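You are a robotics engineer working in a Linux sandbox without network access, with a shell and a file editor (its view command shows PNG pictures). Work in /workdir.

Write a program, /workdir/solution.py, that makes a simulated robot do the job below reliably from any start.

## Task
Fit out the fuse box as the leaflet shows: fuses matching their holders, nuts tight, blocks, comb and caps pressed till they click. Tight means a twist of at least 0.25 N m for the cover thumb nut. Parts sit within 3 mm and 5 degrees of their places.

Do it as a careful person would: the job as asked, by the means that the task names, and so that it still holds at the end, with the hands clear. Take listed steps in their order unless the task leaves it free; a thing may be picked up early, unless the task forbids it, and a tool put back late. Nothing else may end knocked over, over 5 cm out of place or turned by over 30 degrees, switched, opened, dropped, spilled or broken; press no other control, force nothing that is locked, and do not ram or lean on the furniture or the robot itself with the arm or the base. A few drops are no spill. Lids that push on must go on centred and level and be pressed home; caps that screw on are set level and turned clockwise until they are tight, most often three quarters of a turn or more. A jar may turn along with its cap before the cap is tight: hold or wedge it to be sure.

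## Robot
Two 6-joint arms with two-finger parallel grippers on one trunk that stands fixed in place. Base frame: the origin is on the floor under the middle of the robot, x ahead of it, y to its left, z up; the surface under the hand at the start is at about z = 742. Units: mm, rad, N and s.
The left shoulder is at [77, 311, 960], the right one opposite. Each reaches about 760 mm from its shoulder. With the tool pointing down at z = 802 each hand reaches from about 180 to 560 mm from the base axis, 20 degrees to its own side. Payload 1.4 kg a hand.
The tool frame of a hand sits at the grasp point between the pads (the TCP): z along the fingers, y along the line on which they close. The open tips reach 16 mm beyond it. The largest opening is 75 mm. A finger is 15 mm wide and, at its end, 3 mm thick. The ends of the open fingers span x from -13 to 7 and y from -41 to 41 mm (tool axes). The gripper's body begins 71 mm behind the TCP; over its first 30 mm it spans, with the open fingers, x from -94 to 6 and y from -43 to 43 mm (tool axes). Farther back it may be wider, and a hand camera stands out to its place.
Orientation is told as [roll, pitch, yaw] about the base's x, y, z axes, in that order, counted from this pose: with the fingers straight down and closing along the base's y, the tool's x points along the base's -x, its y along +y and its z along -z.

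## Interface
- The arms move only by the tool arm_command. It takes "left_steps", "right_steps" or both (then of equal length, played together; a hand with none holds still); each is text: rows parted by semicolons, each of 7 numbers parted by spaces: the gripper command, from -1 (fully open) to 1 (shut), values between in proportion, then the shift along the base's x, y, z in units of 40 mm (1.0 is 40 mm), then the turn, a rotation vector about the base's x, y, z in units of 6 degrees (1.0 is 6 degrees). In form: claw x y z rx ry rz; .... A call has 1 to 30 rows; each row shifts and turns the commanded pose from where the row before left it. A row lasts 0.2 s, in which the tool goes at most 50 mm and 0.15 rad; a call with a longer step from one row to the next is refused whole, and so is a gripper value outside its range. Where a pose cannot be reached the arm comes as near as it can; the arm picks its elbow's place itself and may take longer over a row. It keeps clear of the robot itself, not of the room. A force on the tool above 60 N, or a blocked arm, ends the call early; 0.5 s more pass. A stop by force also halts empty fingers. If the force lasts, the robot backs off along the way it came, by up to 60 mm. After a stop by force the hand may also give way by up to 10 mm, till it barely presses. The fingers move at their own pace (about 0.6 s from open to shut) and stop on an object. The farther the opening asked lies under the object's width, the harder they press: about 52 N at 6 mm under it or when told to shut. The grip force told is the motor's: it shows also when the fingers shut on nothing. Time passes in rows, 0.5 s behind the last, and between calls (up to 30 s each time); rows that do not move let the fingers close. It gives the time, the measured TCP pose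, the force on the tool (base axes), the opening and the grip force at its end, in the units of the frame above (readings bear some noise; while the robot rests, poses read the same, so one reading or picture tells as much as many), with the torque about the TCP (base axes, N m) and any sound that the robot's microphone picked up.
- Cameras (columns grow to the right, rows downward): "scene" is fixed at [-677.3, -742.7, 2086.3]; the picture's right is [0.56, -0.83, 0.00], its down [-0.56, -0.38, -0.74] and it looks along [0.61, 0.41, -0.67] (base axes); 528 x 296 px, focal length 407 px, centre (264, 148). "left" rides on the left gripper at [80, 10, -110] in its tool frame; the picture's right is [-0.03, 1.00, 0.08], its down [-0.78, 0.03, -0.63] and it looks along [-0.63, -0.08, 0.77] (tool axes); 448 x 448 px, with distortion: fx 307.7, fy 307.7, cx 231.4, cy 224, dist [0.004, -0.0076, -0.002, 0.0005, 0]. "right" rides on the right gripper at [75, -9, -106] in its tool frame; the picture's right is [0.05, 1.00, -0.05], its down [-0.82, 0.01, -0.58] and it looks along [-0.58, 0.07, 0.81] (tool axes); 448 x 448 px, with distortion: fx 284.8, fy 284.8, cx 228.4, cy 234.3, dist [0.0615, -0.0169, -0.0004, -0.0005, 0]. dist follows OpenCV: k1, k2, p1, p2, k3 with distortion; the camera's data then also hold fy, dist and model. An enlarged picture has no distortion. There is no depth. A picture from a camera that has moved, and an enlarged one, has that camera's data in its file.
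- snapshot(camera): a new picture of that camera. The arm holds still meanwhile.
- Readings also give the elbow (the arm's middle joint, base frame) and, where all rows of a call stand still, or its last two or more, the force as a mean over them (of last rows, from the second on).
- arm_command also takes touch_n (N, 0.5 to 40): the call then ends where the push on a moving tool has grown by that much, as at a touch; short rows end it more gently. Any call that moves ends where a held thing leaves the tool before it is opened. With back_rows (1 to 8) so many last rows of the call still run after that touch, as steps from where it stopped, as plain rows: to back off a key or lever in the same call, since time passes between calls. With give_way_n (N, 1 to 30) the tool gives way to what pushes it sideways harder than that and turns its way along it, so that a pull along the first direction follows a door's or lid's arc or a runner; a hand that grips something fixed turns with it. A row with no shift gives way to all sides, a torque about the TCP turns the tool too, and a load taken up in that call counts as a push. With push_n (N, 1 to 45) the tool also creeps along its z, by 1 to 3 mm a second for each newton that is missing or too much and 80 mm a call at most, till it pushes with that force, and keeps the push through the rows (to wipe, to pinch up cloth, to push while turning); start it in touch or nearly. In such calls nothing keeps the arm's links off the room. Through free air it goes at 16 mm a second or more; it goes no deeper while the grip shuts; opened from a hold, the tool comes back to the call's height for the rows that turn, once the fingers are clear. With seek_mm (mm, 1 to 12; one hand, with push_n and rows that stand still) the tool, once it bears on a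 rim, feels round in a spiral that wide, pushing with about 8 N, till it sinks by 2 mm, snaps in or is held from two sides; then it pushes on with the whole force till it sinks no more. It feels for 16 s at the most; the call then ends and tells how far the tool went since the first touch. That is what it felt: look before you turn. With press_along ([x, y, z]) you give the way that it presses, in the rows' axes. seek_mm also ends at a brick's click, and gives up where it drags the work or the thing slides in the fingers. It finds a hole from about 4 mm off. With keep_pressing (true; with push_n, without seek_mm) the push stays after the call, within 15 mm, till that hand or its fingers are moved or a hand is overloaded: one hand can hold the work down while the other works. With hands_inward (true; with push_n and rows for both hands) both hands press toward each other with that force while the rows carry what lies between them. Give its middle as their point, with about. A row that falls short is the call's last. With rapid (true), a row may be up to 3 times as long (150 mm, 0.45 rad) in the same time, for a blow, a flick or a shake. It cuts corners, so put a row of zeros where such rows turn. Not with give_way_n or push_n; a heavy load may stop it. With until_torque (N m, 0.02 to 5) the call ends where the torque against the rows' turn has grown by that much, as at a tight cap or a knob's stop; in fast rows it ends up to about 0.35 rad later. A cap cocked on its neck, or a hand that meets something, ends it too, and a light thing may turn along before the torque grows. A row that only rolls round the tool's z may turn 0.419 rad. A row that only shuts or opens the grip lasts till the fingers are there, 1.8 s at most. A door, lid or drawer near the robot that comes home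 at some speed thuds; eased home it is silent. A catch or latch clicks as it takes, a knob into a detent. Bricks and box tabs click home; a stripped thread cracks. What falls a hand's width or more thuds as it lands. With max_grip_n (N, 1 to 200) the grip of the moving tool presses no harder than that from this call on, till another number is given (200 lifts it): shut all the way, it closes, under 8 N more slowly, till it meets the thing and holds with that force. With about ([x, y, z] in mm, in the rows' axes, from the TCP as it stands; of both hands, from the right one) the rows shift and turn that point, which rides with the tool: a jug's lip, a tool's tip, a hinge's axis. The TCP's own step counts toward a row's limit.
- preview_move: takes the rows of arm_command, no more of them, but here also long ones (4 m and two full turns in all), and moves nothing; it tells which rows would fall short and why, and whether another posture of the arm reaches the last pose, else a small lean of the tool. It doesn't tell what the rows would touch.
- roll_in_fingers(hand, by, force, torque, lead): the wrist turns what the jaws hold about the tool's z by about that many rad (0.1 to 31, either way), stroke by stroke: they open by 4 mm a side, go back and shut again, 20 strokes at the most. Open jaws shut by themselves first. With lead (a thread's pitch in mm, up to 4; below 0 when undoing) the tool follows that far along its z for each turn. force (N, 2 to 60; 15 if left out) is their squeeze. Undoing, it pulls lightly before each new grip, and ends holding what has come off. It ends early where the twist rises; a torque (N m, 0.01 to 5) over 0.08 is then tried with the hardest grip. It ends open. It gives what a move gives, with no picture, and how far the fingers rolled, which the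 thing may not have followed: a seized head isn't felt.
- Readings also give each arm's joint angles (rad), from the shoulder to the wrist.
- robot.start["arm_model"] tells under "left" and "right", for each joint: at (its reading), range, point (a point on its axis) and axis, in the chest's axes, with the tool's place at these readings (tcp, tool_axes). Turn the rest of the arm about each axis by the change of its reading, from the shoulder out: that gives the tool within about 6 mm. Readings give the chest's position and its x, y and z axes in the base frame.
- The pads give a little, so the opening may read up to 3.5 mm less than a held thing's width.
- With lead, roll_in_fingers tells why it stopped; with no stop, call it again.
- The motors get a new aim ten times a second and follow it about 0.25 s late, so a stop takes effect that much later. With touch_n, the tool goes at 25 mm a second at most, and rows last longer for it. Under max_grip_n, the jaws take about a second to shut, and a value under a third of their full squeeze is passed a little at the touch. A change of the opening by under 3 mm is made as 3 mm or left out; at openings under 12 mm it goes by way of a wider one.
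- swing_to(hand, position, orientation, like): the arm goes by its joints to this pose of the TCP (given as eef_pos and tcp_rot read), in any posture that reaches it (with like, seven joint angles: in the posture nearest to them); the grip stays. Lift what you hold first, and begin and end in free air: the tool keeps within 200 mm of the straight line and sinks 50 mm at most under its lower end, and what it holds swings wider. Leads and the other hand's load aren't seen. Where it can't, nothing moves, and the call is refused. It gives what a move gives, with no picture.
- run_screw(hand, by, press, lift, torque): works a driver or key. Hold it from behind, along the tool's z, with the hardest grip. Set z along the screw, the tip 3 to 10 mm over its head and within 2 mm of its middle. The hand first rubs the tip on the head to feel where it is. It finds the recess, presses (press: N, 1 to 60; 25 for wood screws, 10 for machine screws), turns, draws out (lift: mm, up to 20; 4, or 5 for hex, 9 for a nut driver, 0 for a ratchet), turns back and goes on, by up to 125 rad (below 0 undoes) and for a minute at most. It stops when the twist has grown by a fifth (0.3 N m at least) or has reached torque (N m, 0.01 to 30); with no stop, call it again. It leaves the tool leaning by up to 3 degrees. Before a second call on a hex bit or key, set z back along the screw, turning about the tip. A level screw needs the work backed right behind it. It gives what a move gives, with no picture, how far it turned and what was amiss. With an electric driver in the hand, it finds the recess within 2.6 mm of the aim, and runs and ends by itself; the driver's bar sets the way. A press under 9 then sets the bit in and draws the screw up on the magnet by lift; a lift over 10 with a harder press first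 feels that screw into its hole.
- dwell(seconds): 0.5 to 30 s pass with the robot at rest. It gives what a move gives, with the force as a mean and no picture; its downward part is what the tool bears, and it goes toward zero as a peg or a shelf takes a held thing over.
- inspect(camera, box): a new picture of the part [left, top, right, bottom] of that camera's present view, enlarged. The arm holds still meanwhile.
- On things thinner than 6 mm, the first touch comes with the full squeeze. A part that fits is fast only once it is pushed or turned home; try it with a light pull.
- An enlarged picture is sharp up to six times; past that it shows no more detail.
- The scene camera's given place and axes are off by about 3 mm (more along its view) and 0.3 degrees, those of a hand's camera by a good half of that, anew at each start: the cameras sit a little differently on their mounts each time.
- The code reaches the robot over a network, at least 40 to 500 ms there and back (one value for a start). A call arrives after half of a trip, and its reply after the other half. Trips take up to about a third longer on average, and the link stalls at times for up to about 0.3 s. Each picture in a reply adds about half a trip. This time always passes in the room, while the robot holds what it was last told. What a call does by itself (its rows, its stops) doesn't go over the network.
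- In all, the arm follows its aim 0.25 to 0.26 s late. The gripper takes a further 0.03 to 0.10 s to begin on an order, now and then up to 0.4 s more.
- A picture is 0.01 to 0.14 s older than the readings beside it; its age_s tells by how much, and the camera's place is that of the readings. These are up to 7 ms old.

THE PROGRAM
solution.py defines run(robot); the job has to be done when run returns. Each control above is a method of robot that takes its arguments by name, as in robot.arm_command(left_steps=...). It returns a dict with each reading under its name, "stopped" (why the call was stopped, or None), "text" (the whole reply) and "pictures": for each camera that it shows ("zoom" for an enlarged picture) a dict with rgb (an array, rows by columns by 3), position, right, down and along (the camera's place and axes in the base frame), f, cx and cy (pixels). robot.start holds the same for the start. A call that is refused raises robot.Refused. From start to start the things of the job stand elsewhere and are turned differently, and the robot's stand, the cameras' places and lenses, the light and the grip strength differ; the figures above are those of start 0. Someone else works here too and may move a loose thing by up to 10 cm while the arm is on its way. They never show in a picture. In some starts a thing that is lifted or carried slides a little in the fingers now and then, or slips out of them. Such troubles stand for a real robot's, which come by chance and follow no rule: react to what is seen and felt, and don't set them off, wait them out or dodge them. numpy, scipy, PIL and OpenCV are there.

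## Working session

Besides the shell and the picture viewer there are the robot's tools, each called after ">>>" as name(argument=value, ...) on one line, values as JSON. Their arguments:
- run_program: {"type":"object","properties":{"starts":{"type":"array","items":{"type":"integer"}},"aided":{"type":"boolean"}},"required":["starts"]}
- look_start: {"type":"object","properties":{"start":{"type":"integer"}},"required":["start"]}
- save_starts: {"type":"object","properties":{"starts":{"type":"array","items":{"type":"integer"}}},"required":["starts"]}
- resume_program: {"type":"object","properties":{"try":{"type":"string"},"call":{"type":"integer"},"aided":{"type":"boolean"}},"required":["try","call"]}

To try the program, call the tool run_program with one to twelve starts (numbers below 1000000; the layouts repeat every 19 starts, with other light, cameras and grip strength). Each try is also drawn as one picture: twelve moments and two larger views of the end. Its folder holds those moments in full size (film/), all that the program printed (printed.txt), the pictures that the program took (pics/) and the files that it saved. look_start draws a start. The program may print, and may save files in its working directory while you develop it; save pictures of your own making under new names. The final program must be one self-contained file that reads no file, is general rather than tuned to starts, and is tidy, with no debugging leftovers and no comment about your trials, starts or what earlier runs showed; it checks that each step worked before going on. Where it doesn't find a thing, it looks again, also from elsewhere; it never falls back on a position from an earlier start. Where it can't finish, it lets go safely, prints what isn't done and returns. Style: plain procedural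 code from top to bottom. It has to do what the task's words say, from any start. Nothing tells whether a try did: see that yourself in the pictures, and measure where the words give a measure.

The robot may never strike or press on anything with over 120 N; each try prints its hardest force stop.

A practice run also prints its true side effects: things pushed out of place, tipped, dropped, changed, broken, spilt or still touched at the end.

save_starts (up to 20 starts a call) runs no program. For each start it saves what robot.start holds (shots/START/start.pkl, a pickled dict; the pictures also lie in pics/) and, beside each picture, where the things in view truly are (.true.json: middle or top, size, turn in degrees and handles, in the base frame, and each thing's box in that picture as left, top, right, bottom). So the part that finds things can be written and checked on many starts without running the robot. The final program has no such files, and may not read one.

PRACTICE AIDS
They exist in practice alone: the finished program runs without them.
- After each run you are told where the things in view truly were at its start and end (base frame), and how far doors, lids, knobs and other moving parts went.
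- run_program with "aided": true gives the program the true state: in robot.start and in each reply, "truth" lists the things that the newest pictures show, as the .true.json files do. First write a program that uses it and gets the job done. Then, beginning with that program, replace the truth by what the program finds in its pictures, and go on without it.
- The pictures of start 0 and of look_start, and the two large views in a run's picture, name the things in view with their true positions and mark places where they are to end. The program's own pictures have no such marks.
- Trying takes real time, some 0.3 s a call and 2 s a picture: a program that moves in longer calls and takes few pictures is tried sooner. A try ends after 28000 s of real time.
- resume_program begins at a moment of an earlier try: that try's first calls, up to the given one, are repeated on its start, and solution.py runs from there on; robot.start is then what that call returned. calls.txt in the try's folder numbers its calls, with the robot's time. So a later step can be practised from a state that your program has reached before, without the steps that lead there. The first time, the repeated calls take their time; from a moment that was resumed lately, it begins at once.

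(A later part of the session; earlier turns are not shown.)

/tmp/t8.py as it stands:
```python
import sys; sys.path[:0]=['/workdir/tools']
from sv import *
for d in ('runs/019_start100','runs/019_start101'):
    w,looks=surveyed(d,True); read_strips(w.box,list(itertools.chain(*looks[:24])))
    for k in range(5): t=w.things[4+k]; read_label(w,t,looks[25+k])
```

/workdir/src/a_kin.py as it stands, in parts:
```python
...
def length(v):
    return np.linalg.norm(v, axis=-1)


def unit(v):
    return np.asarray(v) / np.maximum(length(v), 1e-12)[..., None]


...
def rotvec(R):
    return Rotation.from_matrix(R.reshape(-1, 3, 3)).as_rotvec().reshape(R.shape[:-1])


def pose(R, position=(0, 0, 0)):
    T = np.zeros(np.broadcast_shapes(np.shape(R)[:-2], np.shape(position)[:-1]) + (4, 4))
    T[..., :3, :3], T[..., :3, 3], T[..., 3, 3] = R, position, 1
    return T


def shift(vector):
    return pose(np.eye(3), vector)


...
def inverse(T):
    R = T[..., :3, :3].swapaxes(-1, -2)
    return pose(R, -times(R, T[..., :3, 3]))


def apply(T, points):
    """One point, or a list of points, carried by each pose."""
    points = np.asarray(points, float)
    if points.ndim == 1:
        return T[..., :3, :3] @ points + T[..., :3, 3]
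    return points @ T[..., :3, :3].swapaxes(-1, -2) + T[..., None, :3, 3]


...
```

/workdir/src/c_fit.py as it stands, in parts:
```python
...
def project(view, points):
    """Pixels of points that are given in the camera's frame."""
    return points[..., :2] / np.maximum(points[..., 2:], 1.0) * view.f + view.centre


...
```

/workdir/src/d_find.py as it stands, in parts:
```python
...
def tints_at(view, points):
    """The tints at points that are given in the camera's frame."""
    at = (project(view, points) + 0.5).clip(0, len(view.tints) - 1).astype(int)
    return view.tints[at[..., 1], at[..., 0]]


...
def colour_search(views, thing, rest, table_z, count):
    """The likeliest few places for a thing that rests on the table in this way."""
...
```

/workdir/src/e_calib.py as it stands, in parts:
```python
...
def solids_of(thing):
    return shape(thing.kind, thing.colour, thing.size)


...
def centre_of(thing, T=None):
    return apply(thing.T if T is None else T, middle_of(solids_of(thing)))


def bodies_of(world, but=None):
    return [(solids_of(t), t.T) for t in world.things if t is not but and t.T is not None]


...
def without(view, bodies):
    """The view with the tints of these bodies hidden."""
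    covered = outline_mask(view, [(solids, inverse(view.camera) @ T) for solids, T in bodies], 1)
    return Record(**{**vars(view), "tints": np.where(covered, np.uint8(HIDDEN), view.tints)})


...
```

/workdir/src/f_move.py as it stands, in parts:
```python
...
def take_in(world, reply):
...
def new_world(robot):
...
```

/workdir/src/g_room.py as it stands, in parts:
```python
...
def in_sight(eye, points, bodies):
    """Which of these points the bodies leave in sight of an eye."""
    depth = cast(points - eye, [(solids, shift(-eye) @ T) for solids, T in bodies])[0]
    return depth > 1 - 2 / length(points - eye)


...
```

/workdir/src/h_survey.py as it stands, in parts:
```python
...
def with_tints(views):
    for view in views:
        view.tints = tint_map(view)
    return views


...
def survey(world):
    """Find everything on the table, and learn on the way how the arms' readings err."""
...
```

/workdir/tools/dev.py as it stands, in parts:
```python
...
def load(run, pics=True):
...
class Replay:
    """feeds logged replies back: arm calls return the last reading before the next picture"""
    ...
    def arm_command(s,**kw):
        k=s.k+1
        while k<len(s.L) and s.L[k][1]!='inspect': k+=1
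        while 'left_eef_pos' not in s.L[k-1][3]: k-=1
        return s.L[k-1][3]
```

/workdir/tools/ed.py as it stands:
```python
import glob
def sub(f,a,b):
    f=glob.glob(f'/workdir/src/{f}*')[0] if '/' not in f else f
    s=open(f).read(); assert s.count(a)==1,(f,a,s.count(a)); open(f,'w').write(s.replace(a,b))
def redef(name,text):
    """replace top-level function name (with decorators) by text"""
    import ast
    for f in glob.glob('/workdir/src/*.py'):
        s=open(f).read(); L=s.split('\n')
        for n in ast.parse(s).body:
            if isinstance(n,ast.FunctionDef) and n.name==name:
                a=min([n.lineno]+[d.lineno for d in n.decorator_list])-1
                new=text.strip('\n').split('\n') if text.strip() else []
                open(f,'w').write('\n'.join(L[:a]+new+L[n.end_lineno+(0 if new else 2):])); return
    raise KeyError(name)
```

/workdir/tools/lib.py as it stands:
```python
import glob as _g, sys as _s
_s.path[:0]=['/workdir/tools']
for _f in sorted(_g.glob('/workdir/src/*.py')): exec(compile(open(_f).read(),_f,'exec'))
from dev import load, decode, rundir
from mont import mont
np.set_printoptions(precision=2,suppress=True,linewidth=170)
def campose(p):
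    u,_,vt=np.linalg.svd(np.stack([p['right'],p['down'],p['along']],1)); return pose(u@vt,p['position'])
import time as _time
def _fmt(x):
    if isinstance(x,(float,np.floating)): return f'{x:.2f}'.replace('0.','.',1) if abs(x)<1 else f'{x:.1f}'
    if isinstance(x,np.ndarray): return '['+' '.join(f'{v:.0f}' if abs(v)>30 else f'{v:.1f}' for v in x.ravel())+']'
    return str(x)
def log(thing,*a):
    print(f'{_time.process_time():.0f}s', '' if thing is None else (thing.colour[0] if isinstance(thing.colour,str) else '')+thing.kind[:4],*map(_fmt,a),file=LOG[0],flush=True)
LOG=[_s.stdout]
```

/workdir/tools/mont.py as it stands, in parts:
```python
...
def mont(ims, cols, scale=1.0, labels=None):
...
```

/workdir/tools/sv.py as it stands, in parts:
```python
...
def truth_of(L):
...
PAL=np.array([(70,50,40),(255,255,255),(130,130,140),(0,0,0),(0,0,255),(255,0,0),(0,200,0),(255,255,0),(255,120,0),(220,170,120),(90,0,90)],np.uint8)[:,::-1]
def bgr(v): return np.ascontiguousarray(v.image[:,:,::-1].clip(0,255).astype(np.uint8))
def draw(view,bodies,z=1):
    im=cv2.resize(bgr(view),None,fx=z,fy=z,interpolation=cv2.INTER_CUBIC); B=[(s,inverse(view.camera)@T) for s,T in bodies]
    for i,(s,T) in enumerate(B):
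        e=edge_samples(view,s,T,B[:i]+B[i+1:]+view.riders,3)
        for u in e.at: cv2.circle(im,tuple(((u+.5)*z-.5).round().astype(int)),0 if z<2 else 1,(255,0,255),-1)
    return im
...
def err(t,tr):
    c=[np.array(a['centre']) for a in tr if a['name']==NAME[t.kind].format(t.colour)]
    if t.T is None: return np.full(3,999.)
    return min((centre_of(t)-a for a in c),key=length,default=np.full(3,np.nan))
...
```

```bash
cd /workdir && python3 - <<'E'
import sys; sys.path[:0]=['/workdir/tools']
from ed import *
redef('read_label','''
def read_label(world, thing, views):
    """A block looks the same from both ends but for its print. Turn its pose round if that shows at the wrong end."""
    patch = thing.size * np.array(list(itertools.product(range(-6, 7), range(-19, -9), [NOSE_Z])))
    for view in views:
        eye, ends = view.camera[:3, 3], [apply(T, patch) for T in (thing.T, thing.T @ HALF_TURN)]
        hiding = bodies_of(world) + [(solids, view.camera @ T) for solids, T in view.riders]
        shown = np.all([in_sight(eye, points, hiding).reshape(13, -1) for points in ends], (0, 2))
        at = project(view, apply(inverse(view.camera), ends)).astype(np.float32)
        if shown.sum() > 4 and 0 < at.min() < at.max() < len(view.image) and unit(eye - ends[0][0]) @ thing.T[:3, 2] > 0.2:
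            lines = cv2.remap(view.image, at[..., 0], at[..., 1], cv2.INTER_LINEAR).reshape(2, 13, -1, 3)[:, shown]
            printed, plain = np.median(length(lines.std(2)), 1) + 1
            log(thing, 'label', printed, plain, shown.mean())
            if max(printed, plain) > 2 * min(printed, plain):
                thing.T, thing.ends_known = thing.T if printed > plain else thing.T @ HALF_TURN, True
''')
E
python3 /tmp/t8.py | cut -c3- | tr '\n' ';'
```

```text
 box ('blue', 'red', 'green', 'yellow') [105, 118, 207]; rhold label 3.9 105.3 1.0; yhold label 10.6 11.9 1.0; isol label 11.8 69.6 1.0; box ('blue', 'red', 'green', 'yellow') [82, 87, 156]; bhold label 3.7 100.7 1.0; rhold label 2.9 33.3 1.0; ghold label 3.3 51.9 1.0; yhold label 4.2 25.3 1.0; isol label 81.5 14.3 1.0;
```

>>> run_program(starts=[190,191,192,193,194,195,196,197,198,199], aided=true)

```text
start 190: the program ran to its end; ended at 216 s after 165 calls; force stops 0; side effects: none; picture: runs/020_start190/film.png
truly, at the start (base frame, mm): blue cartridge fuse middle [261.0, 94.0, 761.0], turned -180.0 degrees; red cartridge fuse middle [489.0, 199.0, 761.0], turned 162.0 degrees; green cartridge fuse middle [432.0, 102.0, 761.0], turned 7.0 degrees; yellow cartridge fuse middle [516.0, 254.0, 761.0], turned -91.0 degrees; fuse box cover middle [516.0, -317.0, 765.0], turned -105.0 degrees; blue fuse holder middle [341.0, 170.0, 753.0], turned -3.0 degrees; fuse cap middle [419.0, -169.0, 753.0], turned 125.0 degrees; red fuse holder middle [413.0, 289.0, 753.0], turned -28.0 degrees; fuse cap middle [400.0, -517.0, 753.0], turned -1.0 degrees; green fuse holder middle [613.0, 391.0, 753.0], turned 39.0 degrees; fuse cap middle [338.0, -144.0, 753.0], turned -1.0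 degrees; yellow fuse holder middle [397.0, 25.0, 753.0], turned -1.0 degrees; fuse cap middle [324.0, -280.0, 753.0], turned 19.0 degrees; isolator block middle [494.0, 139.0, 774.0], turned -99.0 degrees; busbar comb middle [713.0, 249.0, 747.0], turned 70.0 degrees; cover thumb nut middle [395.0, -278.0, 749.0], turned -25.0 degrees
truly, at the end (base frame, mm): blue cartridge fuse middle [261.0, 94.0, 761.0], turned -180.0 degrees; red cartridge fuse middle [489.0, 199.0, 761.0], turned 162.0 degrees; green cartridge fuse middle [432.0, 102.0, 761.0], turned 7.0 degrees; yellow cartridge fuse middle [516.0, 254.0, 761.0], turned -91.0 degrees; fuse box cover middle [516.0, -317.0, 765.0], turned -105.0 degrees; blue fuse holder middle [341.0, 170.0, 753.0], turned -3.0 degrees; red fuse holder middle [413.0, 289.0, 753.0], turned -28.0 degrees; fuse cap middle [400.0, -517.0, 753.0], turned -1.0 degrees; green fuse holder middle [613.0, 391.0, 753.0], turned 39.0 degrees; yellow fuse holder middle [397.0, 25.0, 753.0], turned -1.0 degrees; isolator block middle [494.0, 139.0, 774.0], turned -99.0 degrees; busbar comb middle [713.0, 249.0, 747.0], turned 70.0 degrees; cover thumb nut middle [442.0, -458.0, 749.0], turned 48.0 degrees; fuse box base middle [546.0, -45.0, 788.0], turned -93.0 degrees; fuse rack middle [635.0, 212.0, 752.0], turned -91.0 degrees; fuse box leaflet middle [863.0, -75.0, 870.0], turned -104.0 degrees
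1.0288 [-6.76 -0.29  2.09] 186.0 33

start 191: the program ran to its end; ended at 225 s after 165 calls; force stops 0; side effects: none; picture: runs/020_start191/film.png
truly, at the start (base frame, mm): blue cartridge fuse middle [575.0, 506.0, 754.0], turned 88.0 degrees; red cartridge fuse middle [351.0, 164.0, 754.0], turned 94.0 degrees; green cartridge fuse middle [373.0, 309.0, 754.0], turned 36.0 degrees; yellow cartridge fuse middle [528.0, 420.0, 754.0], turned -110.0 degrees; fuse box cover middle [543.0, -195.0, 758.0], turned -77.0 degrees; blue fuse holder middle [459.0, 473.0, 745.0], turned -92.0 degrees; fuse cap middle [457.0, -249.0, 745.0], turned 135.0 degrees; red fuse holder middle [436.0, 368.0, 745.0], turned 96.0 degrees; fuse cap middle [382.0, 184.0, 745.0], turned 81.0 degrees; green fuse holder middle [268.0, 365.0, 745.0], turned 174.0 degrees; fuse cap middle [466.0, -402.0, 745.0], turned -6.0 degrees; yellow fuse holder middle [614.0, 569.0, 745.0], turned -79.0 degrees; fuse cap middle [379.0, -44.0, 745.0], turned -69.0 degrees; isolator block middle [488.0, 275.0, 767.0], turned -108.0 degrees; busbar comb middle [731.0, 316.0, 739.0], turned 59.0 degrees; cover thumb nut middle [363.0, -251.0, 741.0], turned -57.0 degrees
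truly, at the end (base frame, mm): blue cartridge fuse middle [575.0, 506.0, 754.0], turned 88.0 degrees; red cartridge fuse middle [351.0, 164.0, 754.0], turned 94.0 degrees; green cartridge fuse middle [373.0, 309.0, 754.0], turned 36.0 degrees; yellow cartridge fuse middle [528.0, 420.0, 754.0], turned -110.0 degrees; fuse box cover middle [543.0, -195.0, 758.0], turned -77.0 degrees; blue fuse holder middle [459.0, 473.0, 745.0], turned -92.0 degrees; fuse cap middle [457.0, -249.0, 745.0], turned 135.0 degrees; red fuse holder middle [436.0, 368.0, 745.0], turned 96.0 degrees; fuse cap middle [382.0, 184.0, 745.0], turned 81.0 degrees; green fuse holder middle [268.0, 365.0, 745.0], turned 174.0 degrees; fuse cap middle [466.0, -402.0, 745.0], turned -6.0 degrees; yellow fuse holder middle [614.0, 569.0, 745.0], turned -79.0 degrees; fuse cap middle [379.0, -44.0, 745.0], turned -69.0 degrees; isolator block middle [488.0, 275.0, 767.0], turned -108.0 degrees; busbar comb middle [731.0, 316.0, 739.0], turned 59.0 degrees; cover thumb nut middle [363.0, -251.0, 741.0], turned -57.0 degrees
1.0695 [-16.17   4.     4.41] 554.4 34

start 192: the program ran to its end; ended at 222 s after 159 calls; force stops 0; side effects: none; picture: runs/020_start192/film.png
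truly, at the start (base frame, mm): blue cartridge fuse middle [466.0, 400.0, 754.0], turned -46.0 degrees; red cartridge fuse middle [444.0, 588.0, 754.0], turned -2.0 degrees; yellow cartridge fuse middle [289.0, 185.0, 754.0], turned 39.0 degrees; fuse box cover middle [530.0, -152.0, 758.0], turned -79.0 degrees; blue fuse holder middle [413.0, 466.0, 762.0], turned -77.0 degrees; fuse cap middle [631.0, 232.0, 746.0], turned 128.0 degrees; red fuse holder middle [442.0, 316.0, 762.0], turned -53.0 degrees; green fuse holder middle [576.0, 547.0, 746.0], turned -81.0 degrees; fuse cap middle [366.0, -207.0, 746.0], turned -3.0 degrees; yellow fuse holder middle [308.0, 539.0, 746.0], turned -58.0 degrees; fuse cap middle [497.0, -313.0, 746.0], turned 67.0 degrees; isolator block middle [283.0, 373.0, 753.0], turned 78.0 degrees; busbar comb middle [692.0, 450.0, 740.0], turned -3.0 degrees; cover thumb nut middle [376.0, -78.0, 742.0], turned 99.0 degrees; cover thumb nut middle [663.0, -104.0, 742.0], turned 52.0 degrees; fuse rack middle [564.0, 395.0, 745.0], turned -86.0 degrees
truly, at the end (base frame, mm): blue cartridge fuse middle [466.0, 400.0, 754.0], turned -46.0 degrees; red cartridge fuse middle [444.0, 588.0, 754.0], turned -2.0 degrees; yellow cartridge fuse middle [289.0, 185.0, 754.0], turned 39.0 degrees; fuse box cover middle [530.0, -152.0, 758.0], turned -79.0 degrees; blue fuse holder middle [413.0, 466.0, 762.0], turned -77.0 degrees; fuse cap middle [631.0, 232.0, 746.0], turned 128.0 degrees; red fuse holder middle [442.0, 316.0, 762.0], turned -53.0 degrees; fuse cap middle [644.0, 2.0, 746.0], turned -54.0 degrees; green fuse holder middle [576.0, 547.0, 746.0], turned -81.0 degrees; yellow fuse holder middle [308.0, 539.0, 746.0],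 turned -58.0 degrees; isolator block middle [283.0, 373.0, 753.0], turned 78.0 degrees; busbar comb middle [692.0, 450.0, 740.0], turned -3.0 degrees; cover thumb nut middle [376.0, -78.0, 742.0], turned 99.0 degrees; cover thumb nut middle [663.0, -104.0, 742.0], turned 52.0 degrees; fuse box base middle [511.0, 121.0, 780.0], turned -86.0 degrees; fuse rack middle [564.0, 395.0, 745.0], turned -86.0 degrees
1.0096 [ 2.89 -2.04  0.88] 2.3 30

start 193: the program ran to its end; ended at 229 s after 170 calls; force stops 0; side effects: none; picture: runs/020_start193/film.png
truly, at the start (base frame, mm): red cartridge fuse middle [744.0, 141.0, 755.0], turned 169.0 degrees; green cartridge fuse middle [426.0, 454.0, 755.0], turned 8.0 degrees; yellow cartridge fuse middle [412.0, 397.0, 755.0], turned -107.0 degrees; fuse box cover middle [609.0, -160.0, 759.0], turned -84.0 degrees; red fuse holder middle [420.0, 306.0, 747.0], turned 2.0 degrees; fuse cap middle [741.0, -273.0, 746.0], turned -118.0 degrees; green fuse holder middle [436.0, 81.0, 747.0], turned 138.0 degrees; fuse cap middle [722.0, 179.0, 746.0], turned 4.0 degrees; yellow fuse holder middle [670.0, 605.0, 747.0], turned -149.0 degrees; fuse cap middle [439.0, -301.0, 746.0], turned 118.0 degrees; isolator block middle [520.0, 297.0, 768.0], turned -98.0 degrees; busbar comb middle [506.0, 408.0, 741.0], turned 143.0 degrees; cover thumb nut middle [586.0, -303.0, 743.0], turned -44.0 degrees; cover thumb nut middle [479.0, -46.0, 743.0], turned -47.0 degrees; fuse box base middle [599.0, 123.0, 782.0], turned -84.0 degrees
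truly, at the end (base frame, mm): red cartridge fuse middle [744.0, 141.0, 755.0], turned 169.0 degrees; green cartridge fuse middle [426.0, 454.0, 755.0], turned 8.0 degrees; yellow cartridge fuse middle [412.0, 397.0, 755.0], turned -107.0 degrees; fuse box cover middle [609.0, -160.0, 759.0], turned -84.0 degrees; blue fuse holder middle [340.0, 527.0, 747.0], turned -3.0 degrees; fuse cap middle [717.0, -72.0, 746.0], turned -124.0 degrees; red fuse holder middle [420.0, 306.0, 747.0], turned 2.0 degrees; fuse cap middle [741.0, -273.0, 746.0], turned -118.0 degrees; green fuse holder middle [436.0, 81.0, 747.0], turned 138.0 degrees; fuse cap middle [722.0, 179.0, 746.0], turned 4.0 degrees; yellow fuse holder middle [670.0, 605.0, 747.0], turned -149.0 degrees; fuse cap middle [439.0, -301.0, 746.0], turned 118.0 degrees; isolator block middle [520.0, 297.0, 768.0], turned -98.0 degrees; busbar comb middle [506.0, 408.0, 741.0], turned 143.0 degrees; cover thumb nut middle [586.0, -303.0, 743.0], turned -44.0 degrees; cover thumb nut middle [479.0, -46.0, 743.0], turned -47.0 degrees
1.0224 [-1.92  3.61  0.8 ] 15.0 30

start 194: the program ran to its end; ended at 249 s after 169 calls; force stops 0; side effects: none; picture: runs/020_start194/film.png
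truly, at the start (base frame, mm): blue cartridge fuse middle [466.0, 159.0, 754.0], turned -42.0 degrees; red cartridge fuse middle [722.0, -9.0, 754.0], turned 8.0 degrees; green cartridge fuse middle [601.0, 433.0, 754.0], turned 56.0 degrees; yellow cartridge fuse middle [556.0, 411.0, 754.0], turned -49.0 degrees; fuse box cover middle [580.0, -353.0, 758.0], turned -88.0 degrees; blue fuse holder middle [475.0, 246.0, 746.0], turned -176.0 degrees; fuse cap middle [430.0, -451.0, 746.0], turned -124.0 degrees; red fuse holder middle [446.0, 520.0, 746.0], turned 100.0 degrees; fuse cap middle [477.0, -222.0, 746.0], turned -153.0 degrees; green fuse holder middle [304.0, 306.0, 746.0], turned -128.0 degrees; fuse cap middle [325.0, -197.0, 746.0], turned -29.0 degrees; yellow fuse holder middle [767.0, 249.0, 746.0], turned 162.0 degrees; fuse cap middle [607.0, -219.0, 746.0], turned 101.0 degrees; isolator block middle [382.0, -51.0, 753.0], turned -7.0 degrees; busbar comb middle [328.0, 125.0, 741.0], turned 35.0 degrees; cover thumb nut middle [328.0, -255.0, 743.0], turned 123.0 degrees
truly, at the end (base frame, mm): blue cartridge fuse middle [466.0, 159.0, 754.0], turned -42.0 degrees; green cartridge fuse middle [601.0, 433.0, 754.0], turned 56.0 degrees; yellow cartridge fuse middle [556.0, 411.0, 754.0], turned -49.0 degrees; fuse box cover middle [580.0, -353.0, 758.0], turned -88.0 degrees; blue fuse holder middle [475.0, 246.0, 746.0], turned -176.0 degrees; fuse cap middle [430.0, -451.0, 746.0], turned -124.0 degrees; red fuse holder middle [446.0, 520.0, 746.0], turned 100.0 degrees; fuse cap middle [477.0, -222.0, 746.0], turned -153.0 degrees; green fuse holder middle [304.0, 306.0, 746.0], turned -128.0 degrees; fuse cap middle [325.0, -197.0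, 746.0], turned -29.0 degrees; yellow fuse holder middle [767.0, 249.0, 746.0], turned 162.0 degrees; fuse cap middle [607.0, -219.0, 746.0], turned 101.0 degrees; isolator block middle [382.0, -51.0, 753.0], turned -7.0 degrees; busbar comb middle [328.0, 125.0, 741.0], turned 35.0 degrees; cover thumb nut middle [328.0, -255.0, 743.0], turned 123.0 degrees; cover thumb nut middle [515.0, -520.0, 743.0], turned 50.0 degrees
0.9568 [-6.38 -3.55  0.55] 320.9 31

start 195: the program ran to its end; ended at 252 s after 165 calls; force stops 0; side effects: none; picture: runs/020_start195/film.png
truly, at the start (base frame, mm): blue cartridge fuse middle [733.0, 16.0, 757.0], turned -9.0 degrees; red cartridge fuse middle [492.0, 129.0, 757.0], turned -172.0 degrees; green cartridge fuse middle [456.0, 78.0, 757.0], turned -96.0 degrees; yellow cartridge fuse middle [394.0, 99.0, 757.0], turned 77.0 degrees; fuse box cover middle [668.0, -246.0, 761.0], turned -89.0 degrees; blue fuse holder middle [413.0, -9.0, 749.0], turned 0.0 degrees; fuse cap middle [393.0, -211.0, 749.0], turned -148.0 degrees; red fuse holder middle [552.0, 258.0, 765.0], turned -40.0 degrees; fuse cap middle [579.0, -382.0, 749.0], turned 7.0 degrees; green fuse holder middle [575.0, 362.0, 749.0], turned 9.0 degrees; fuse cap middle [527.0, -289.0, 749.0], turned 71.0 degrees; yellow fuse holder middle [382.0, 236.0, 749.0], turned 22.0 degrees; fuse cap middle [416.0, -132.0, 749.0], turned 152.0 degrees; isolator block middle [441.0, 401.0, 756.0], turned 136.0 degrees; busbar comb middle [785.0, 381.0, 744.0], turned 86.0 degrees; cover thumb nut middle [714.0, -407.0, 745.0], turned -53.0 degrees
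truly, at the end (base frame, mm): red cartridge fuse middle [492.0, 129.0, 757.0], turned -172.0 degrees; fuse box cover middle [668.0, -246.0, 761.0], turned -89.0 degrees; red fuse holder middle [552.0, 258.0, 765.0], turned -40.0 degrees; fuse cap middle [579.0, -382.0, 749.0], turned 7.0 degrees; green fuse holder middle [575.0, 362.0, 749.0], turned 9.0 degrees; yellow fuse holder middle [382.0, 236.0, 749.0], turned 22.0 degrees; isolator block middle [441.0, 401.0, 756.0], turned 136.0 degrees; busbar comb middle [785.0, 381.0, 744.0], turned 86.0 degrees; cover thumb nut middle [714.0, -407.0, 745.0], turned -53.0 degrees; fuse box base middle [601.0, 22.0, 783.0], turned -92.0 degrees; fuse rack middle [679.0, 290.0, 748.0], turned -92.0 degrees; fuse box leaflet middle [878.0, 35.0, 880.0], turned -91.0 degrees
0.9828 [-5.3   1.01  0.99] 313.2 33

start 196: the program crashed; ended at 592 s after 362 calls; force stops 0; side effects: none; picture: runs/020_start196/film.png
truly, at the start (base frame, mm): blue cartridge fuse middle [673.0, 128.0, 758.0], turned -53.0 degrees; red cartridge fuse middle [638.0, 451.0, 758.0], turned -80.0 degrees; green cartridge fuse middle [482.0, 462.0, 758.0], turned -132.0 degrees; yellow cartridge fuse middle [316.0, 428.0, 758.0], turned -157.0 degrees; fuse box cover middle [547.0, -213.0, 761.0], turned -83.0 degrees; blue fuse holder middle [407.0, 320.0, 749.0], turned -101.0 degrees; fuse cap middle [382.0, -352.0, 749.0], turned 175.0 degrees; red fuse holder middle [364.0, -6.0, 749.0], turned -11.0 degrees; fuse cap middle [407.0, -193.0, 749.0], turned -40.0 degrees; green fuse holder middle [287.0, 322.0, 749.0], turned -173.0 degrees; fuse cap middle [341.0, -150.0, 749.0], turned 174.0 degrees; yellow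 fuse holder middle [624.0, 502.0, 749.0], turned -89.0 degrees; fuse cap middle [690.0, -429.0, 749.0], turned 179.0 degrees; isolator block middle [360.0, 192.0, 770.0], turned -83.0 degrees; busbar comb middle [415.0, 411.0, 744.0], turned -179.0 degrees; cover thumb nut middle [660.0, -97.0, 746.0], turned -155.0 degrees
truly, at the end (base frame, mm): blue cartridge fuse middle [673.0, 128.0, 758.0], turned -53.0 degrees; red cartridge fuse middle [638.0, 451.0, 758.0], turned -80.0 degrees; green cartridge fuse middle [482.0, 462.0, 758.0], turned -132.0 degrees; yellow cartridge fuse middle [316.0, 428.0, 758.0], turned -157.0 degrees; fuse box cover middle [547.0, -213.0, 761.0], turned -83.0 degrees; blue fuse holder middle [407.0, 320.0, 749.0], turned -101.0 degrees; fuse cap middle [382.0, -352.0, 749.0], turned 175.0 degrees; red fuse holder middle [364.0, -6.0, 749.0], turned -11.0 degrees; fuse cap middle [407.0, -193.0, 749.0], turned -40.0 degrees; green fuse holder middle [287.0, 322.0, 749.0], turned -173.0 degrees; yellow fuse holder middle [624.0, 502.0, 749.0], turned -89.0 degrees; fuse cap middle [690.0, -429.0, 749.0], turned 179.0 degrees; isolator block middle [360.0, 192.0, 770.0], turned -83.0 degrees; busbar comb middle [415.0, 411.0, 744.0], turned -179.0 degrees; cover thumb nut middle [660.0, -97.0, 746.0], turned -155.0 degrees; cover thumb nut middle [719.0, -310.0, 746.0], turned 145.0 degrees
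Traceback (most recent call last):
  File "solution.py", line 6, in run
    w=new_world(Rec(robot)); looks=survey(w); w.n=w.robot.n; w.robot=None
                                   ~~~~~~^^^
  File "/workdir/src/h_survey.py", line 144, in survey
    search(world, np.array([680, 0]))
    ~~~~~~^^^^^^^^^^^^^^^^^^^^^^^^^^^
  File "/workdir/src/h_survey.py", line 113, in search
    find_in(world, views, False)
    ~~~~~~~^^^^^^^^^^^^^^^^^^^^^
  File "/workdir/src/h_survey.py", line 95, in find_in
    looks.append(confirm(world, missing[0], guess))
                 ~~~~~~~^^^^^^^^^^^^^^^^^^^^^^^^^^
  File "/workdir/src/h_survey.py", line 73, in confirm
    look_from(world, arm, corners, shoulder_side(arm, centre) + 0.9 * guess.T[:3, 2] * (thing.kind in BLOCKS), 260)
    ~~~~~~~~~^^^^^^^^^^^^^^^^^^^^^^^^^^^^^^^^^^^^^^^^^^^^^^^^^^^^^^^^^^^^^^^^^^^^^^^^^^^^^^^^^^^^^^^^^^^^^^^^^^^^^^
  File "/workdir/src/g_room.py", line 172, in look_from
    travel(world, arm, viewpoint(world, arm, np.array(points), lambda d: 2 * length(d - unit(direction)), distance, but, roll))
                       ~~~~~~~~~^^^^^^^^^^^^^^^^^^^^^^^^^^^^^^^^^^^^^^^^^^^^^^^^^^^^^^^^^^^^^^^^^^^^^^^^^^^^^^^^^^^^^^^^^^^^^^
  File "/workdir/src/g_room.py", line 164, in viewpoint
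    raise Trouble(f"the {arm.hand} camera has no place to look from")
lib.Trouble: the right camera has no place to look from

start 197: the program crashed; ended at 233 s after 165 calls; force stops 0; side effects: none; picture: runs/020_start197/film.png
truly, at the start (base frame, mm): blue cartridge fuse middle [411.0, 314.0, 753.0], turned 104.0 degrees; red cartridge fuse middle [568.0, 489.0, 753.0], turned -47.0 degrees; fuse box cover middle [582.0, -302.0, 757.0], turned -87.0 degrees; blue fuse holder middle [507.0, 354.0, 746.0], turned -33.0 degrees; fuse cap middle [481.0, -445.0, 745.0], turned 18.0 degrees; red fuse holder middle [482.0, 190.0, 761.0], turned -89.0 degrees; fuse cap middle [417.0, -284.0, 745.0], turned -110.0 degrees; green fuse holder middle [321.0, 315.0, 746.0], turned -120.0 degrees; fuse cap middle [356.0, -63.0, 745.0], turned -3.0 degrees; yellow fuse holder middle [485.0, 258.0, 761.0], turned -112.0 degrees; fuse cap middle [240.0, -378.0, 745.0], turned 106.0 degrees; isolator block middle [321.0, 48.0, 752.0], turned 164.0 degrees; busbar comb middle [713.0, 166.0, 740.0], turned 85.0 degrees; cover thumb nut middle [477.0, -380.0, 742.0], turned 126.0 degrees; cover thumb nut middle [330.0, -328.0, 742.0], turned 22.0 degrees; fuse box base middle [506.0, -34.0, 778.0], turned -114.0 degrees
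truly, at the end (base frame, mm): blue cartridge fuse middle [411.0, 314.0, 753.0], turned 104.0 degrees; red cartridge fuse middle [568.0, 489.0, 753.0], turned -47.0 degrees; fuse box cover middle [582.0, -302.0, 757.0], turned -87.0 degrees; blue fuse holder middle [507.0, 354.0, 746.0], turned -33.0 degrees; fuse cap middle [481.0, -445.0, 745.0], turned 18.0 degrees; red fuse holder middle [482.0, 190.0, 761.0], turned -89.0 degrees; fuse cap middle [417.0, -284.0, 745.0], turned -110.0 degrees; green fuse holder middle [321.0, 315.0, 746.0], turned -120.0 degrees; yellow fuse holder middle [485.0, 258.0, 761.0], turned -112.0 degrees; isolator block middle [321.0, 48.0, 752.0], turned 164.0 degrees; busbar comb middle [713.0, 166.0, 740.0], turned 85.0 degrees; cover thumb nut middle [477.0, -380.0, 742.0], turned 126.0 degrees; cover thumb nut middle [330.0, -328.0, 742.0], turned 22.0 degrees; fuse rack middle [631.0, 271.0, 745.0], turned -117.0 degrees; fuse box base middle [506.0, -34.0, 778.0], turned -114.0 degrees
Traceback (most recent call last):
  File "solution.py", line 6, in run
    w=new_world(Rec(robot)); looks=survey(w); w.n=w.robot.n; w.robot=None
                                   ~~~~~~^^^
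  File "/workdir/src/h_survey.py", line 144, in survey
    search(world, np.array([680, 0]))
    ~~~~~~^^^^^^^^^^^^^^^^^^^^^^^^^^^
  File "/workdir/src/h_survey.py", line 113, in search
    find_in(world, views, False)
    ~~~~~~~^^^^^^^^^^^^^^^^^^^^^
  File "/workdir/src/h_survey.py", line 95, in find_in
    looks.append(confirm(world, missing[0], guess))
                 ~~~~~~~^^^^^^^^^^^^^^^^^^^^^^^^^^
  File "/workdir/src/h_survey.py", line 73, in confirm
    look_from(world, arm, corners, shoulder_side(arm, centre) + 0.9 * guess.T[:3, 2] * (thing.kind in BLOCKS), 260)
    ~~~~~~~~~^^^^^^^^^^^^^^^^^^^^^^^^^^^^^^^^^^^^^^^^^^^^^^^^^^^^^^^^^^^^^^^^^^^^^^^^^^^^^^^^^^^^^^^^^^^^^^^^^^^^^^
  File "/workdir/src/g_room.py", line 172, in look_from
    travel(world, arm, viewpoint(world, arm, np.array(points), lambda d: 2 * length(d - unit(direction)), distance, but, roll))
                       ~~~~~~~~~^^^^^^^^^^^^^^^^^^^^^^^^^^^^^^^^^^^^^^^^^^^^^^^^^^^^^^^^^^^^^^^^^^^^^^^^^^^^^^^^^^^^^^^^^^^^^^
  File "/workdir/src/g_room.py", line 164, in viewpoint
    raise Trouble(f"the {arm.hand} camera has no place to look from")
lib.Trouble: the left camera has no place to look from

start 198: the program ran to its end; ended at 223 s after 178 calls; force stops 0; side effects: none; picture: runs/020_start198/film.png
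truly, at the start (base frame, mm): blue cartridge fuse middle [485.0, 189.0, 759.0], turned -123.0 degrees; red cartridge fuse middle [753.0, 245.0, 759.0], turned 173.0 degrees; green cartridge fuse middle [682.0, 160.0, 759.0], turned -91.0 degrees; yellow cartridge fuse middle [459.0, 144.0, 759.0], turned 46.0 degrees; fuse box cover middle [579.0, -288.0, 763.0], turned 89.0 degrees; blue fuse holder middle [484.0, 270.0, 752.0], turned -86.0 degrees; fuse cap middle [369.0, -67.0, 751.0], turned -5.0 degrees; red fuse holder middle [333.0, 34.0, 752.0], turned -58.0 degrees; fuse cap middle [352.0, -408.0, 751.0], turned -93.0 degrees; green fuse holder middle [357.0, 128.0, 752.0], turned -24.0 degrees; fuse cap middle [411.0, -332.0, 751.0], turned 60.0 degrees; yellow fuse holder middle [364.0, 368.0, 752.0], turned -32.0 degrees; fuse cap middle [347.0, -318.0, 751.0], turned 55.0 degrees; isolator block middle [748.0, 167.0, 758.0], turned -89.0 degrees; busbar comb middle [278.0, 202.0, 746.0], turned -44.0 degrees; cover thumb nut middle [381.0, -237.0, 748.0], turned 12.0 degrees
truly, at the end (base frame, mm): blue cartridge fuse middle [485.0, 189.0, 759.0], turned -123.0 degrees; red cartridge fuse middle [753.0, 245.0, 759.0], turned 173.0 degrees; green cartridge fuse middle [682.0, 160.0, 759.0], turned -91.0 degrees; yellow cartridge fuse middle [459.0, 144.0, 759.0], turned 46.0 degrees; fuse box cover middle [579.0, -288.0, 763.0], turned 89.0 degrees; blue fuse holder middle [484.0, 270.0, 752.0], turned -86.0 degrees; fuse cap middle [369.0, -67.0, 751.0], turned -5.0 degrees; red fuse holder middle [333.0, 34.0, 752.0], turned -58.0 degrees; fuse cap middle [352.0, -408.0, 751.0], turned -93.0 degrees; green fuse holder middle [357.0, 128.0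, 752.0], turned -24.0 degrees; fuse cap middle [411.0, -332.0, 751.0], turned 60.0 degrees; yellow fuse holder middle [364.0, 368.0, 752.0], turned -32.0 degrees; fuse cap middle [347.0, -318.0, 751.0], turned 55.0 degrees; isolator block middle [748.0, 167.0, 758.0], turned -89.0 degrees; busbar comb middle [278.0, 202.0, 746.0], turned -44.0 degrees; fuse box base middle [532.0, -6.0, 784.0], turned -108.0 degrees
0.9392 [-4.16 -3.    1.42] 55.7 39

start 199: the program ran to its end; ended at 231 s after 163 calls; force stops 0; side effects: none; picture: runs/020_start199/film.png
truly, at the start (base frame, mm): blue cartridge fuse middle [446.0, 204.0, 757.0], turned -54.0 degrees; red cartridge fuse middle [718.0, 393.0, 757.0], turned -163.0 degrees; green cartridge fuse middle [465.0, 340.0, 757.0], turned -19.0 degrees; fuse box cover middle [596.0, -255.0, 761.0], turned -102.0 degrees; blue fuse holder middle [386.0, 376.0, 748.0], turned -2.0 degrees; fuse cap middle [414.0, -99.0, 748.0], turned 169.0 degrees; red fuse holder middle [401.0, -8.0, 748.0], turned -14.0 degrees; fuse cap middle [580.0, -397.0, 748.0], turned 165.0 degrees; green fuse holder middle [484.0, 237.0, 748.0], turned 26.0 degrees; fuse cap middle [629.0, -475.0, 748.0], turned -167.0 degrees; yellow fuse holder middle [535.0, 548.0, 748.0], turned 73.0 degrees; fuse cap middle [529.0, -447.0, 748.0], turned -32.0 degrees; isolator block middle [370.0, 159.0, 756.0], turned 15.0 degrees; busbar comb middle [772.0, 295.0, 742.0], turned -37.0 degrees; cover thumb nut middle [740.0, -73.0, 744.0], turned 41.0 degrees; cover thumb nut middle [386.0, -162.0, 744.0], turned 145.0 degrees
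truly, at the end (base frame, mm): blue cartridge fuse middle [446.0, 204.0, 757.0], turned -54.0 degrees; red cartridge fuse middle [718.0, 393.0, 757.0], turned -163.0 degrees; fuse box cover middle [596.0, -255.0, 761.0], turned -102.0 degrees; blue fuse holder middle [386.0, 376.0, 748.0], turned -2.0 degrees; fuse cap middle [414.0, -99.0, 748.0], turned 169.0 degrees; red fuse holder middle [401.0, -8.0, 748.0], turned -14.0 degrees; fuse cap middle [580.0, -397.0, 748.0], turned 165.0 degrees; green fuse holder middle [484.0, 237.0, 748.0], turned 26.0 degrees; fuse cap middle [629.0, -475.0, 748.0], turned -167.0 degrees; yellow fuse holder middle [535.0, 548.0, 748.0], turned 73.0 degrees; fuse cap middle [529.0, -447.0, 748.0], turned -32.0 degrees; isolator block middle [370.0, 159.0, 756.0], turned 15.0 degrees; busbar comb middle [772.0, 295.0, 742.0], turned -37.0 degrees; cover thumb nut middle [740.0, -73.0, 744.0], turned 41.0 degrees; cover thumb nut middle [386.0, -162.0, 744.0], turned 145.0 degrees; fuse box base middle [580.0, 26.0, 784.0], turned -89.0 degrees
1.0475 [ 1.78  5.7  -3.19] 10.9 31
```

```bash
cd /workdir; for s in 190 191 192 193 194 195 198 199; do grep "leaf\|rack" runs/020_start$s/log.txt | cut -d' ' -f2-4 | tr '\n' ' '; awk '$3=="confirm" && $7<0.65' runs/020_start$s/log.txt | tr '\n' ' '; tail -1 runs/020_start$s/log.txt; done; head -32 runs/020_start196/log.txt | grep -v label | cut -d' ' -f2- | tr '\n' ';'; echo; tail -3 runs/020_start196/log.txt; grep -v label runs/020_start197/log.txt | cut -d' ' -f2- | tr '\n' ';'
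```

```text
rack .74 .88 leaf .56 .22 33s  [-6.8 -0.3 2.1] [nan 1.0 nan nan 1.1 1.6 1.7 0.7 0.5 1.4 0.7 0.9 0.4 0.6 1.3 0.7 1.0 0.5 0.8 186]
rack .75 .22 leaf .43 .68 34s  [-16.2 4.0 4.4] [nan 3.6 nan nan 2.3 1.7 3.4 5.9 1.0 3.0 3.5 2.2 2.4 2.8 2.4 4.5 6.2 2.6 4.7 554]
leaf .47 .75 rack .74 .88 30s  [2.9 -2.0 0.9] [0.3 0.5 nan 1.6 1.4 0.2 1.6 1.7 1.0 2.3 0.2 2.1 2.3 1.0 0.9 0.6 0.8 1.9 1.1 0.7]
rack .74 .35 leaf .30 .79 30s  [-1.9 3.6 0.8] [1.7 3.9 nan 15.0 2.1 1.4 2.1 1.8 0.9 0.6 1.5 2.9 0.8 1.7 1.3 5.2 6.0 3.1 2.5 5.7]
rack .84 .81 leaf .45 .88 31s  [-6.4 -3.5 0.6] [nan 3.1 nan nan 1.8 4.4 2.1 2.9 1.7 0.3 1.0 3.5 3.8 3.3 1.9 2.0 3.0 2.9 2.5 321]
rack .81 .81 leaf .44 .72 33s  [-5.3 1.0 1.0] [nan 1.4 nan nan 0.2 0.5 0.7 0.9 0.6 2.4 1.3 0.6 0.6 0.8 1.4 0.3 1.4 1.2 313 2.1]
leaf .61 .48 rack .82 .85 31s cove confirm 0 .42 .23 .23 [820 24.0 764] 31s cove confirm 0 .42 .23 .24 [820 24.0 764] 39s  [-4.2 -3.0 1.4] [nan 2.6 nan nan 1.8 0.8 1.1 2.3 3.3 0.8 0.8 3.7 2.4 0.9 1.6 3.2 2.5 3.0 56 2.2]
leaf .53 .42 rack .74 .79 23s cap confirm 0 .69 .75 .14 [391 -158 748] 31s  [1.8 5.7 -3.2] [nan 5.9 nan nan 3.3 2.5 1.7 5.1 1.5 4.8 1.9 5.3 3.7 2.5 3.2 8.4 10.5 10.9 4.7 4.9]
 calibrated 32 [1.0 2.2] 998.1 733.5; calibrated 33 [0.8 1.9] 995.3 734.6;cove confirm 0 .77 .79 .88 [561 -210 757];rack .72 .86 [623 314 746];bhold confirm 1 .87 .79 .70 [419 322 746];rhold confirm 1 .87 .89 .80 [377 -4.6 745];ghold confirm 1 .66 .80 .82 [300 325 745];yhold confirm 1 .91 .86 .81 [637 503 746];isol confirm 0 .74 .78 .90 [374 195 766];comb confirm 1 .45 .53 .58 [428 414 740];bfuse confirm 0 .84 .69 .91 [687 131 753];rfuse confirm 0 .92 .77 .77 [651 452 754];gfuse confirm 0 .93 .74 .76 [495 463 754];yfuse confirm 0 .80 .80 .91 [328 431 753];cap confirm 0 .86 .87 .97 [354 -147 745];cap confirm 0 .78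 .57 .87 [704 -423 745];cap confirm 0 .76 .54 .44 [673 -94 745];cap confirm 0 .79 .51 .43 [729 -303 745];cap confirm 0 .77 .30 .00 [174 -368 745];nut confirm 0 .83 .75 .74 [731 -304 742];nut confirm 0 .86 .66 .76 [674 -94 741];leaf .48 .27 [925 19.5 869];cap confirm 0 .64 .66 .14 [624 193 745];cap confirm 0 .60 .53 .17 [596 193 745];cap confirm 0 .46 .56 .41 [770 208 745];cap confirm 1 .67 .75 .16 [623 198 744];cap confirm 0 .64 .66 .15 [624 193 745];
47s cap confirm 0 .67 .44 .00 [435 -196 745]
48s cap confirm 0 .55 .33 .00 [426 215 745]
48s cap confirm 0 .51 .34 .14 [526 188 745]
 calibrated 33 [0.9 2.3] 940.5 736.8; calibrated 35 [0.9 2.0] 940.7 737.1;cove confirm 0 .82 .75 .89 [574 -305 758];leaf .49 .71 [830 -135 866];rack .81 .91 [627 270 746];bhold confirm 1 .89 .69 .81 [503 354 746];rhold confirm 0 .77 .90 .91 [477 190 763];ghold confirm 1 .84 .75 .74 [315 316 747];yhold confirm 0 .89 .87 .89 [480 259 762];isol confirm 1 .69 .85 .85 [313 48 754];comb confirm 0 .93 .74 .81 [708 165 742];bfuse confirm 0 .92 .76 .84 [405 315 755];rfuse confirm 0 .79 .59 .90 [563 488 755];gfuse confirm 0 .82 .58 .73 [685 83 754];yfuse confirm 0 .88 .62 .93 [707 26.3 754];cap confirm 0 .81 .95 .99 [408 -286 747];cap confirm 0 .82 .89 .93 [349 -63 747];cap confirm 0 .81 .76 .93 [472 -448 747];cap confirm 0 .79 .36 .18 [322 772 747];cap confirm 0 .65 .37 .01 [230 -721 747];cap confirm 0 .74 .31 .32 [259 712 747];nut confirm 0 .82 .83 .78 [321 -329 744];nut confirm 0 .74 .87 .79 [468 -382 744];cap confirm 0 .59 .35 .09 [615 35 747];cap confirm 0 .47 .36 .36 [694 196 747];cap confirm 0 .45 .25 .22 [572 55 747];cap confirm 1 .63 .41 .22 [614 34 746];cap confirm 0 .59 .35 .10 [615 35 747];cap confirm 0 .54 .25 .09 [615 34 747];cap confirm 0 .57 .23 .11 [576 178 747];
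```

```bash
cd /workdir && cat >> tools/sv.py <<'E'
def stage1(d):
    """world and looks after the first calibration (cached)"""
    import lib; from dev import Replay
    f=d+'/stage1.pkl'
    if not os.path.exists(f):
        class Stop(Exception): pass
        def stop(world,views,thorough): raise Stop(views)
        old=lib.find_in,lib.look_from; lib.find_in=stop; lib.look_from=lambda w,*a,**k:take_in(w,w.robot.arm_command()); w=new_world(Replay(d)); LOG[0]=open(os.devnull,'w')
        try: survey(w)
        except Stop as e: views=e.args[0]
        lib.find_in,lib.look_from=old; w.robot=None; LOG[0]=_sys.stdout
        for v in views: v.image=cv2.imencode('.jpg',v.image,[cv2.IMWRITE_JPEG_QUALITY,98,cv2.IMWRITE_JPEG_SAMPLING_FACTOR,cv2.IMWRITE_JPEG_SAMPLING_FACTOR_444])[1]; v.tints=None
        pickle.dump((w,views),open(f,'wb'))
    w,views=pickle.load(open(f,'rb'))
    for v in views: v.image=cv2.imdecode(v.image,1)
    return w,with_tints(views)
import sys as _sys
def aligned(w,tr):
    """errors of the things after the best rigid match to the truth"""
    th=[t for t in w.things if t.T is not None and t.kind not in('leaflet','rack') and length(err(t,tr))<35]; A=np.array([centre_of(t) for t in th]); B=A-[err(t,tr) for t in th]
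    R=Rotation.align_vectors(B-B.mean(0),A-A.mean(0))[0]; return th,R.apply(A-A.mean(0))-(B-B.mean(0)),pose(R.as_matrix(),B.mean(0))@shift(-A.mean(0))
E
cat > /tmp/t9.py <<'E'
import sys; sys.path[:0]=['/workdir/tools']
from sv import *
for s in (190,191,192,193,194,195,198,199):
    d=f'runs/020_start{s}'; w,l=pickle.load(open(d+'/survey.pkl','rb')); th,E,X=aligned(w,truth_of(load(d,False))); print(s,rotvec(X[:3,:3])/DEG,length(E).round(1))
w,V=stage1('runs/020_start196')
ks=[3*k for k in (20,21,22,15,16,4)]
cv2.imwrite('/tmp/m.png',mont([bgr(V[k])[:330] for k in ks]+[PAL[V[k].tints][:330] for k in ks],6,.58))
E
python3 /tmp/t9.py
```

```text
190 [-0.03  0.    0.03] [0.9 1.1 1.5 1.5 0.7 0.4 1.3 0.7 1.  0.3 0.5 1.3 0.4 0.9 0.8 0.9]
191 [-0.01  0.   -0.48] [0.6 0.5 0.9 2.2 7.9 0.6 1.2 1.1 1.3 1.7 1.2 1.7 0.5 1.1 0.2 1.4]
192 [-0.02 -0.02  0.17] [0.3 0.6 0.6 0.4 1.2 0.8 0.6 1.8 0.5 1.3 1.4 0.9 0.8 0.6 1.2 0.8 0.5 0.6]
193 [ 0.01  0.03 -0.44] [0.7 0.4 0.7 0.9 0.6 1.6 1.1 0.7 0.7 2.  0.7 1.2 1.6 2.3 1.5 0.9 0.4 1.9]
194 [-0.02  0.02  0.42] [1.8 1.3 1.2 0.3 0.9 0.9 0.9 0.4 2.  1.1 0.9 0.5 0.3 2.  1.9 0.2]
195 [ 0.   -0.02 -0.12] [1.  0.4 0.5 0.5 0.9 0.3 2.3 1.2 0.6 0.4 0.7 1.1 0.4 0.9 0.8 1.8]
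198 [0.03 0.04 0.4 ] [0.7 0.6 0.6 0.6 0.4 1.6 0.6 0.4 1.5 0.8 1.  0.9 0.5 0.6 0.4 0.2]
199 [-0.01  0.   -0.89] [0.4 1.  0.4 0.4 1.6 0.7 2.4 0.6 1.4 1.3 0.2 0.7 1.1 2.2 2.  0.4 2.3]
```

View /tmp/m.png

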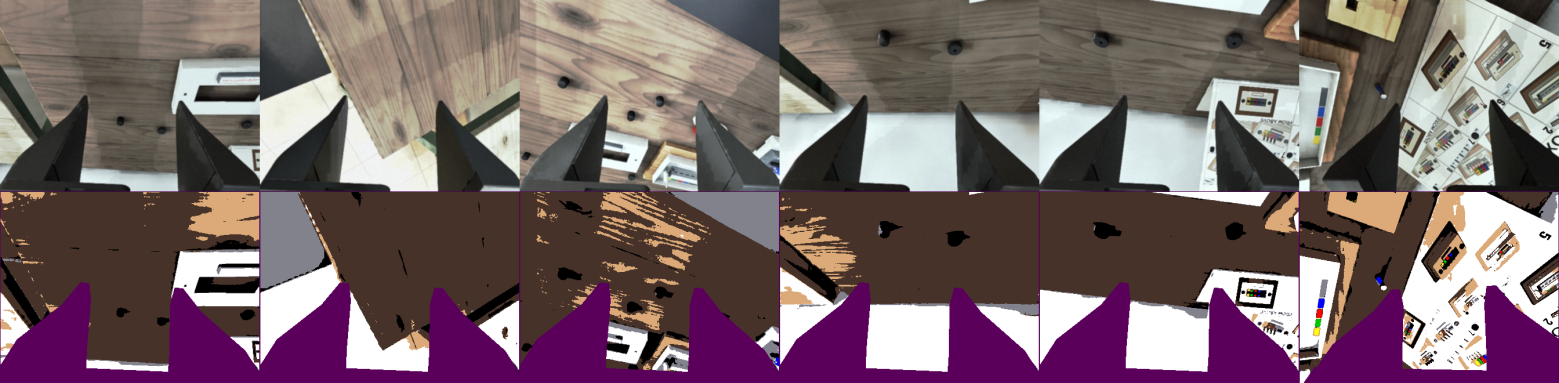

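```bash
cd /workdir && cat > /tmp/t9.py <<'E'
import sys; sys.path[:0]=['/workdir/tools']
from sv import *
ims=[]
for s,p in ((196,(396,-348)),(196,(421,-190)),(197,(231,-379))):
    w,V=stage1(f'runs/020_start{s}'); t=w.things[14]; V=[without(v,bodies_of(w)) for v in V]
    f=colour_search(V,t,0,w.table_z,100); print(len(f),[(k,round(float(g.colour),2),g.T[:2,3].round()) for k,g in enumerate(f) if length(g.T[:2,3]-p)<25])
    P=np.array([*p,w.table_z+9]); row=[]
    for k,v in enumerate(V):
        c=apply(inverse(v.camera),P)
        if tints_at(v,c)!=HIDDEN:
            u=tuple(project(v,c)); print(k,TINTS[tints_at(v,c)],end='; '); row.append(np.vstack([cv2.getRectSubPix(i,(90,90),u) for i in (draw(v,[(solids_of(t),shift(P-9*EZ))]),PAL[v.tints])]))
    ims+=(row+[row[0]*0]*12)[:12]
cv2.imwrite('/tmp/m.png',mont(ims,12,1.2))
E
python3 /tmp/t9.py
```

```text
100 [(14, 0.63, array([ 394., -348.])), (21, 0.56, array([ 394., -336.]))]
33 black; 66 black; 67 black; 100 [(10, 0.73, array([ 420., -189.])), (42, 0.49, array([ 420., -177.])), (97, 0.35, array([ 429., -190.]))]
54 grey; 55 grey; 66 black; 67 black; 100 [(25, 0.57, array([ 230., -382.])), (47, 0.46, array([ 235., -372.])), (64, 0.42, array([ 230., -357.]))]
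63 black; 64 grey; 66 black; 67 black; 
```

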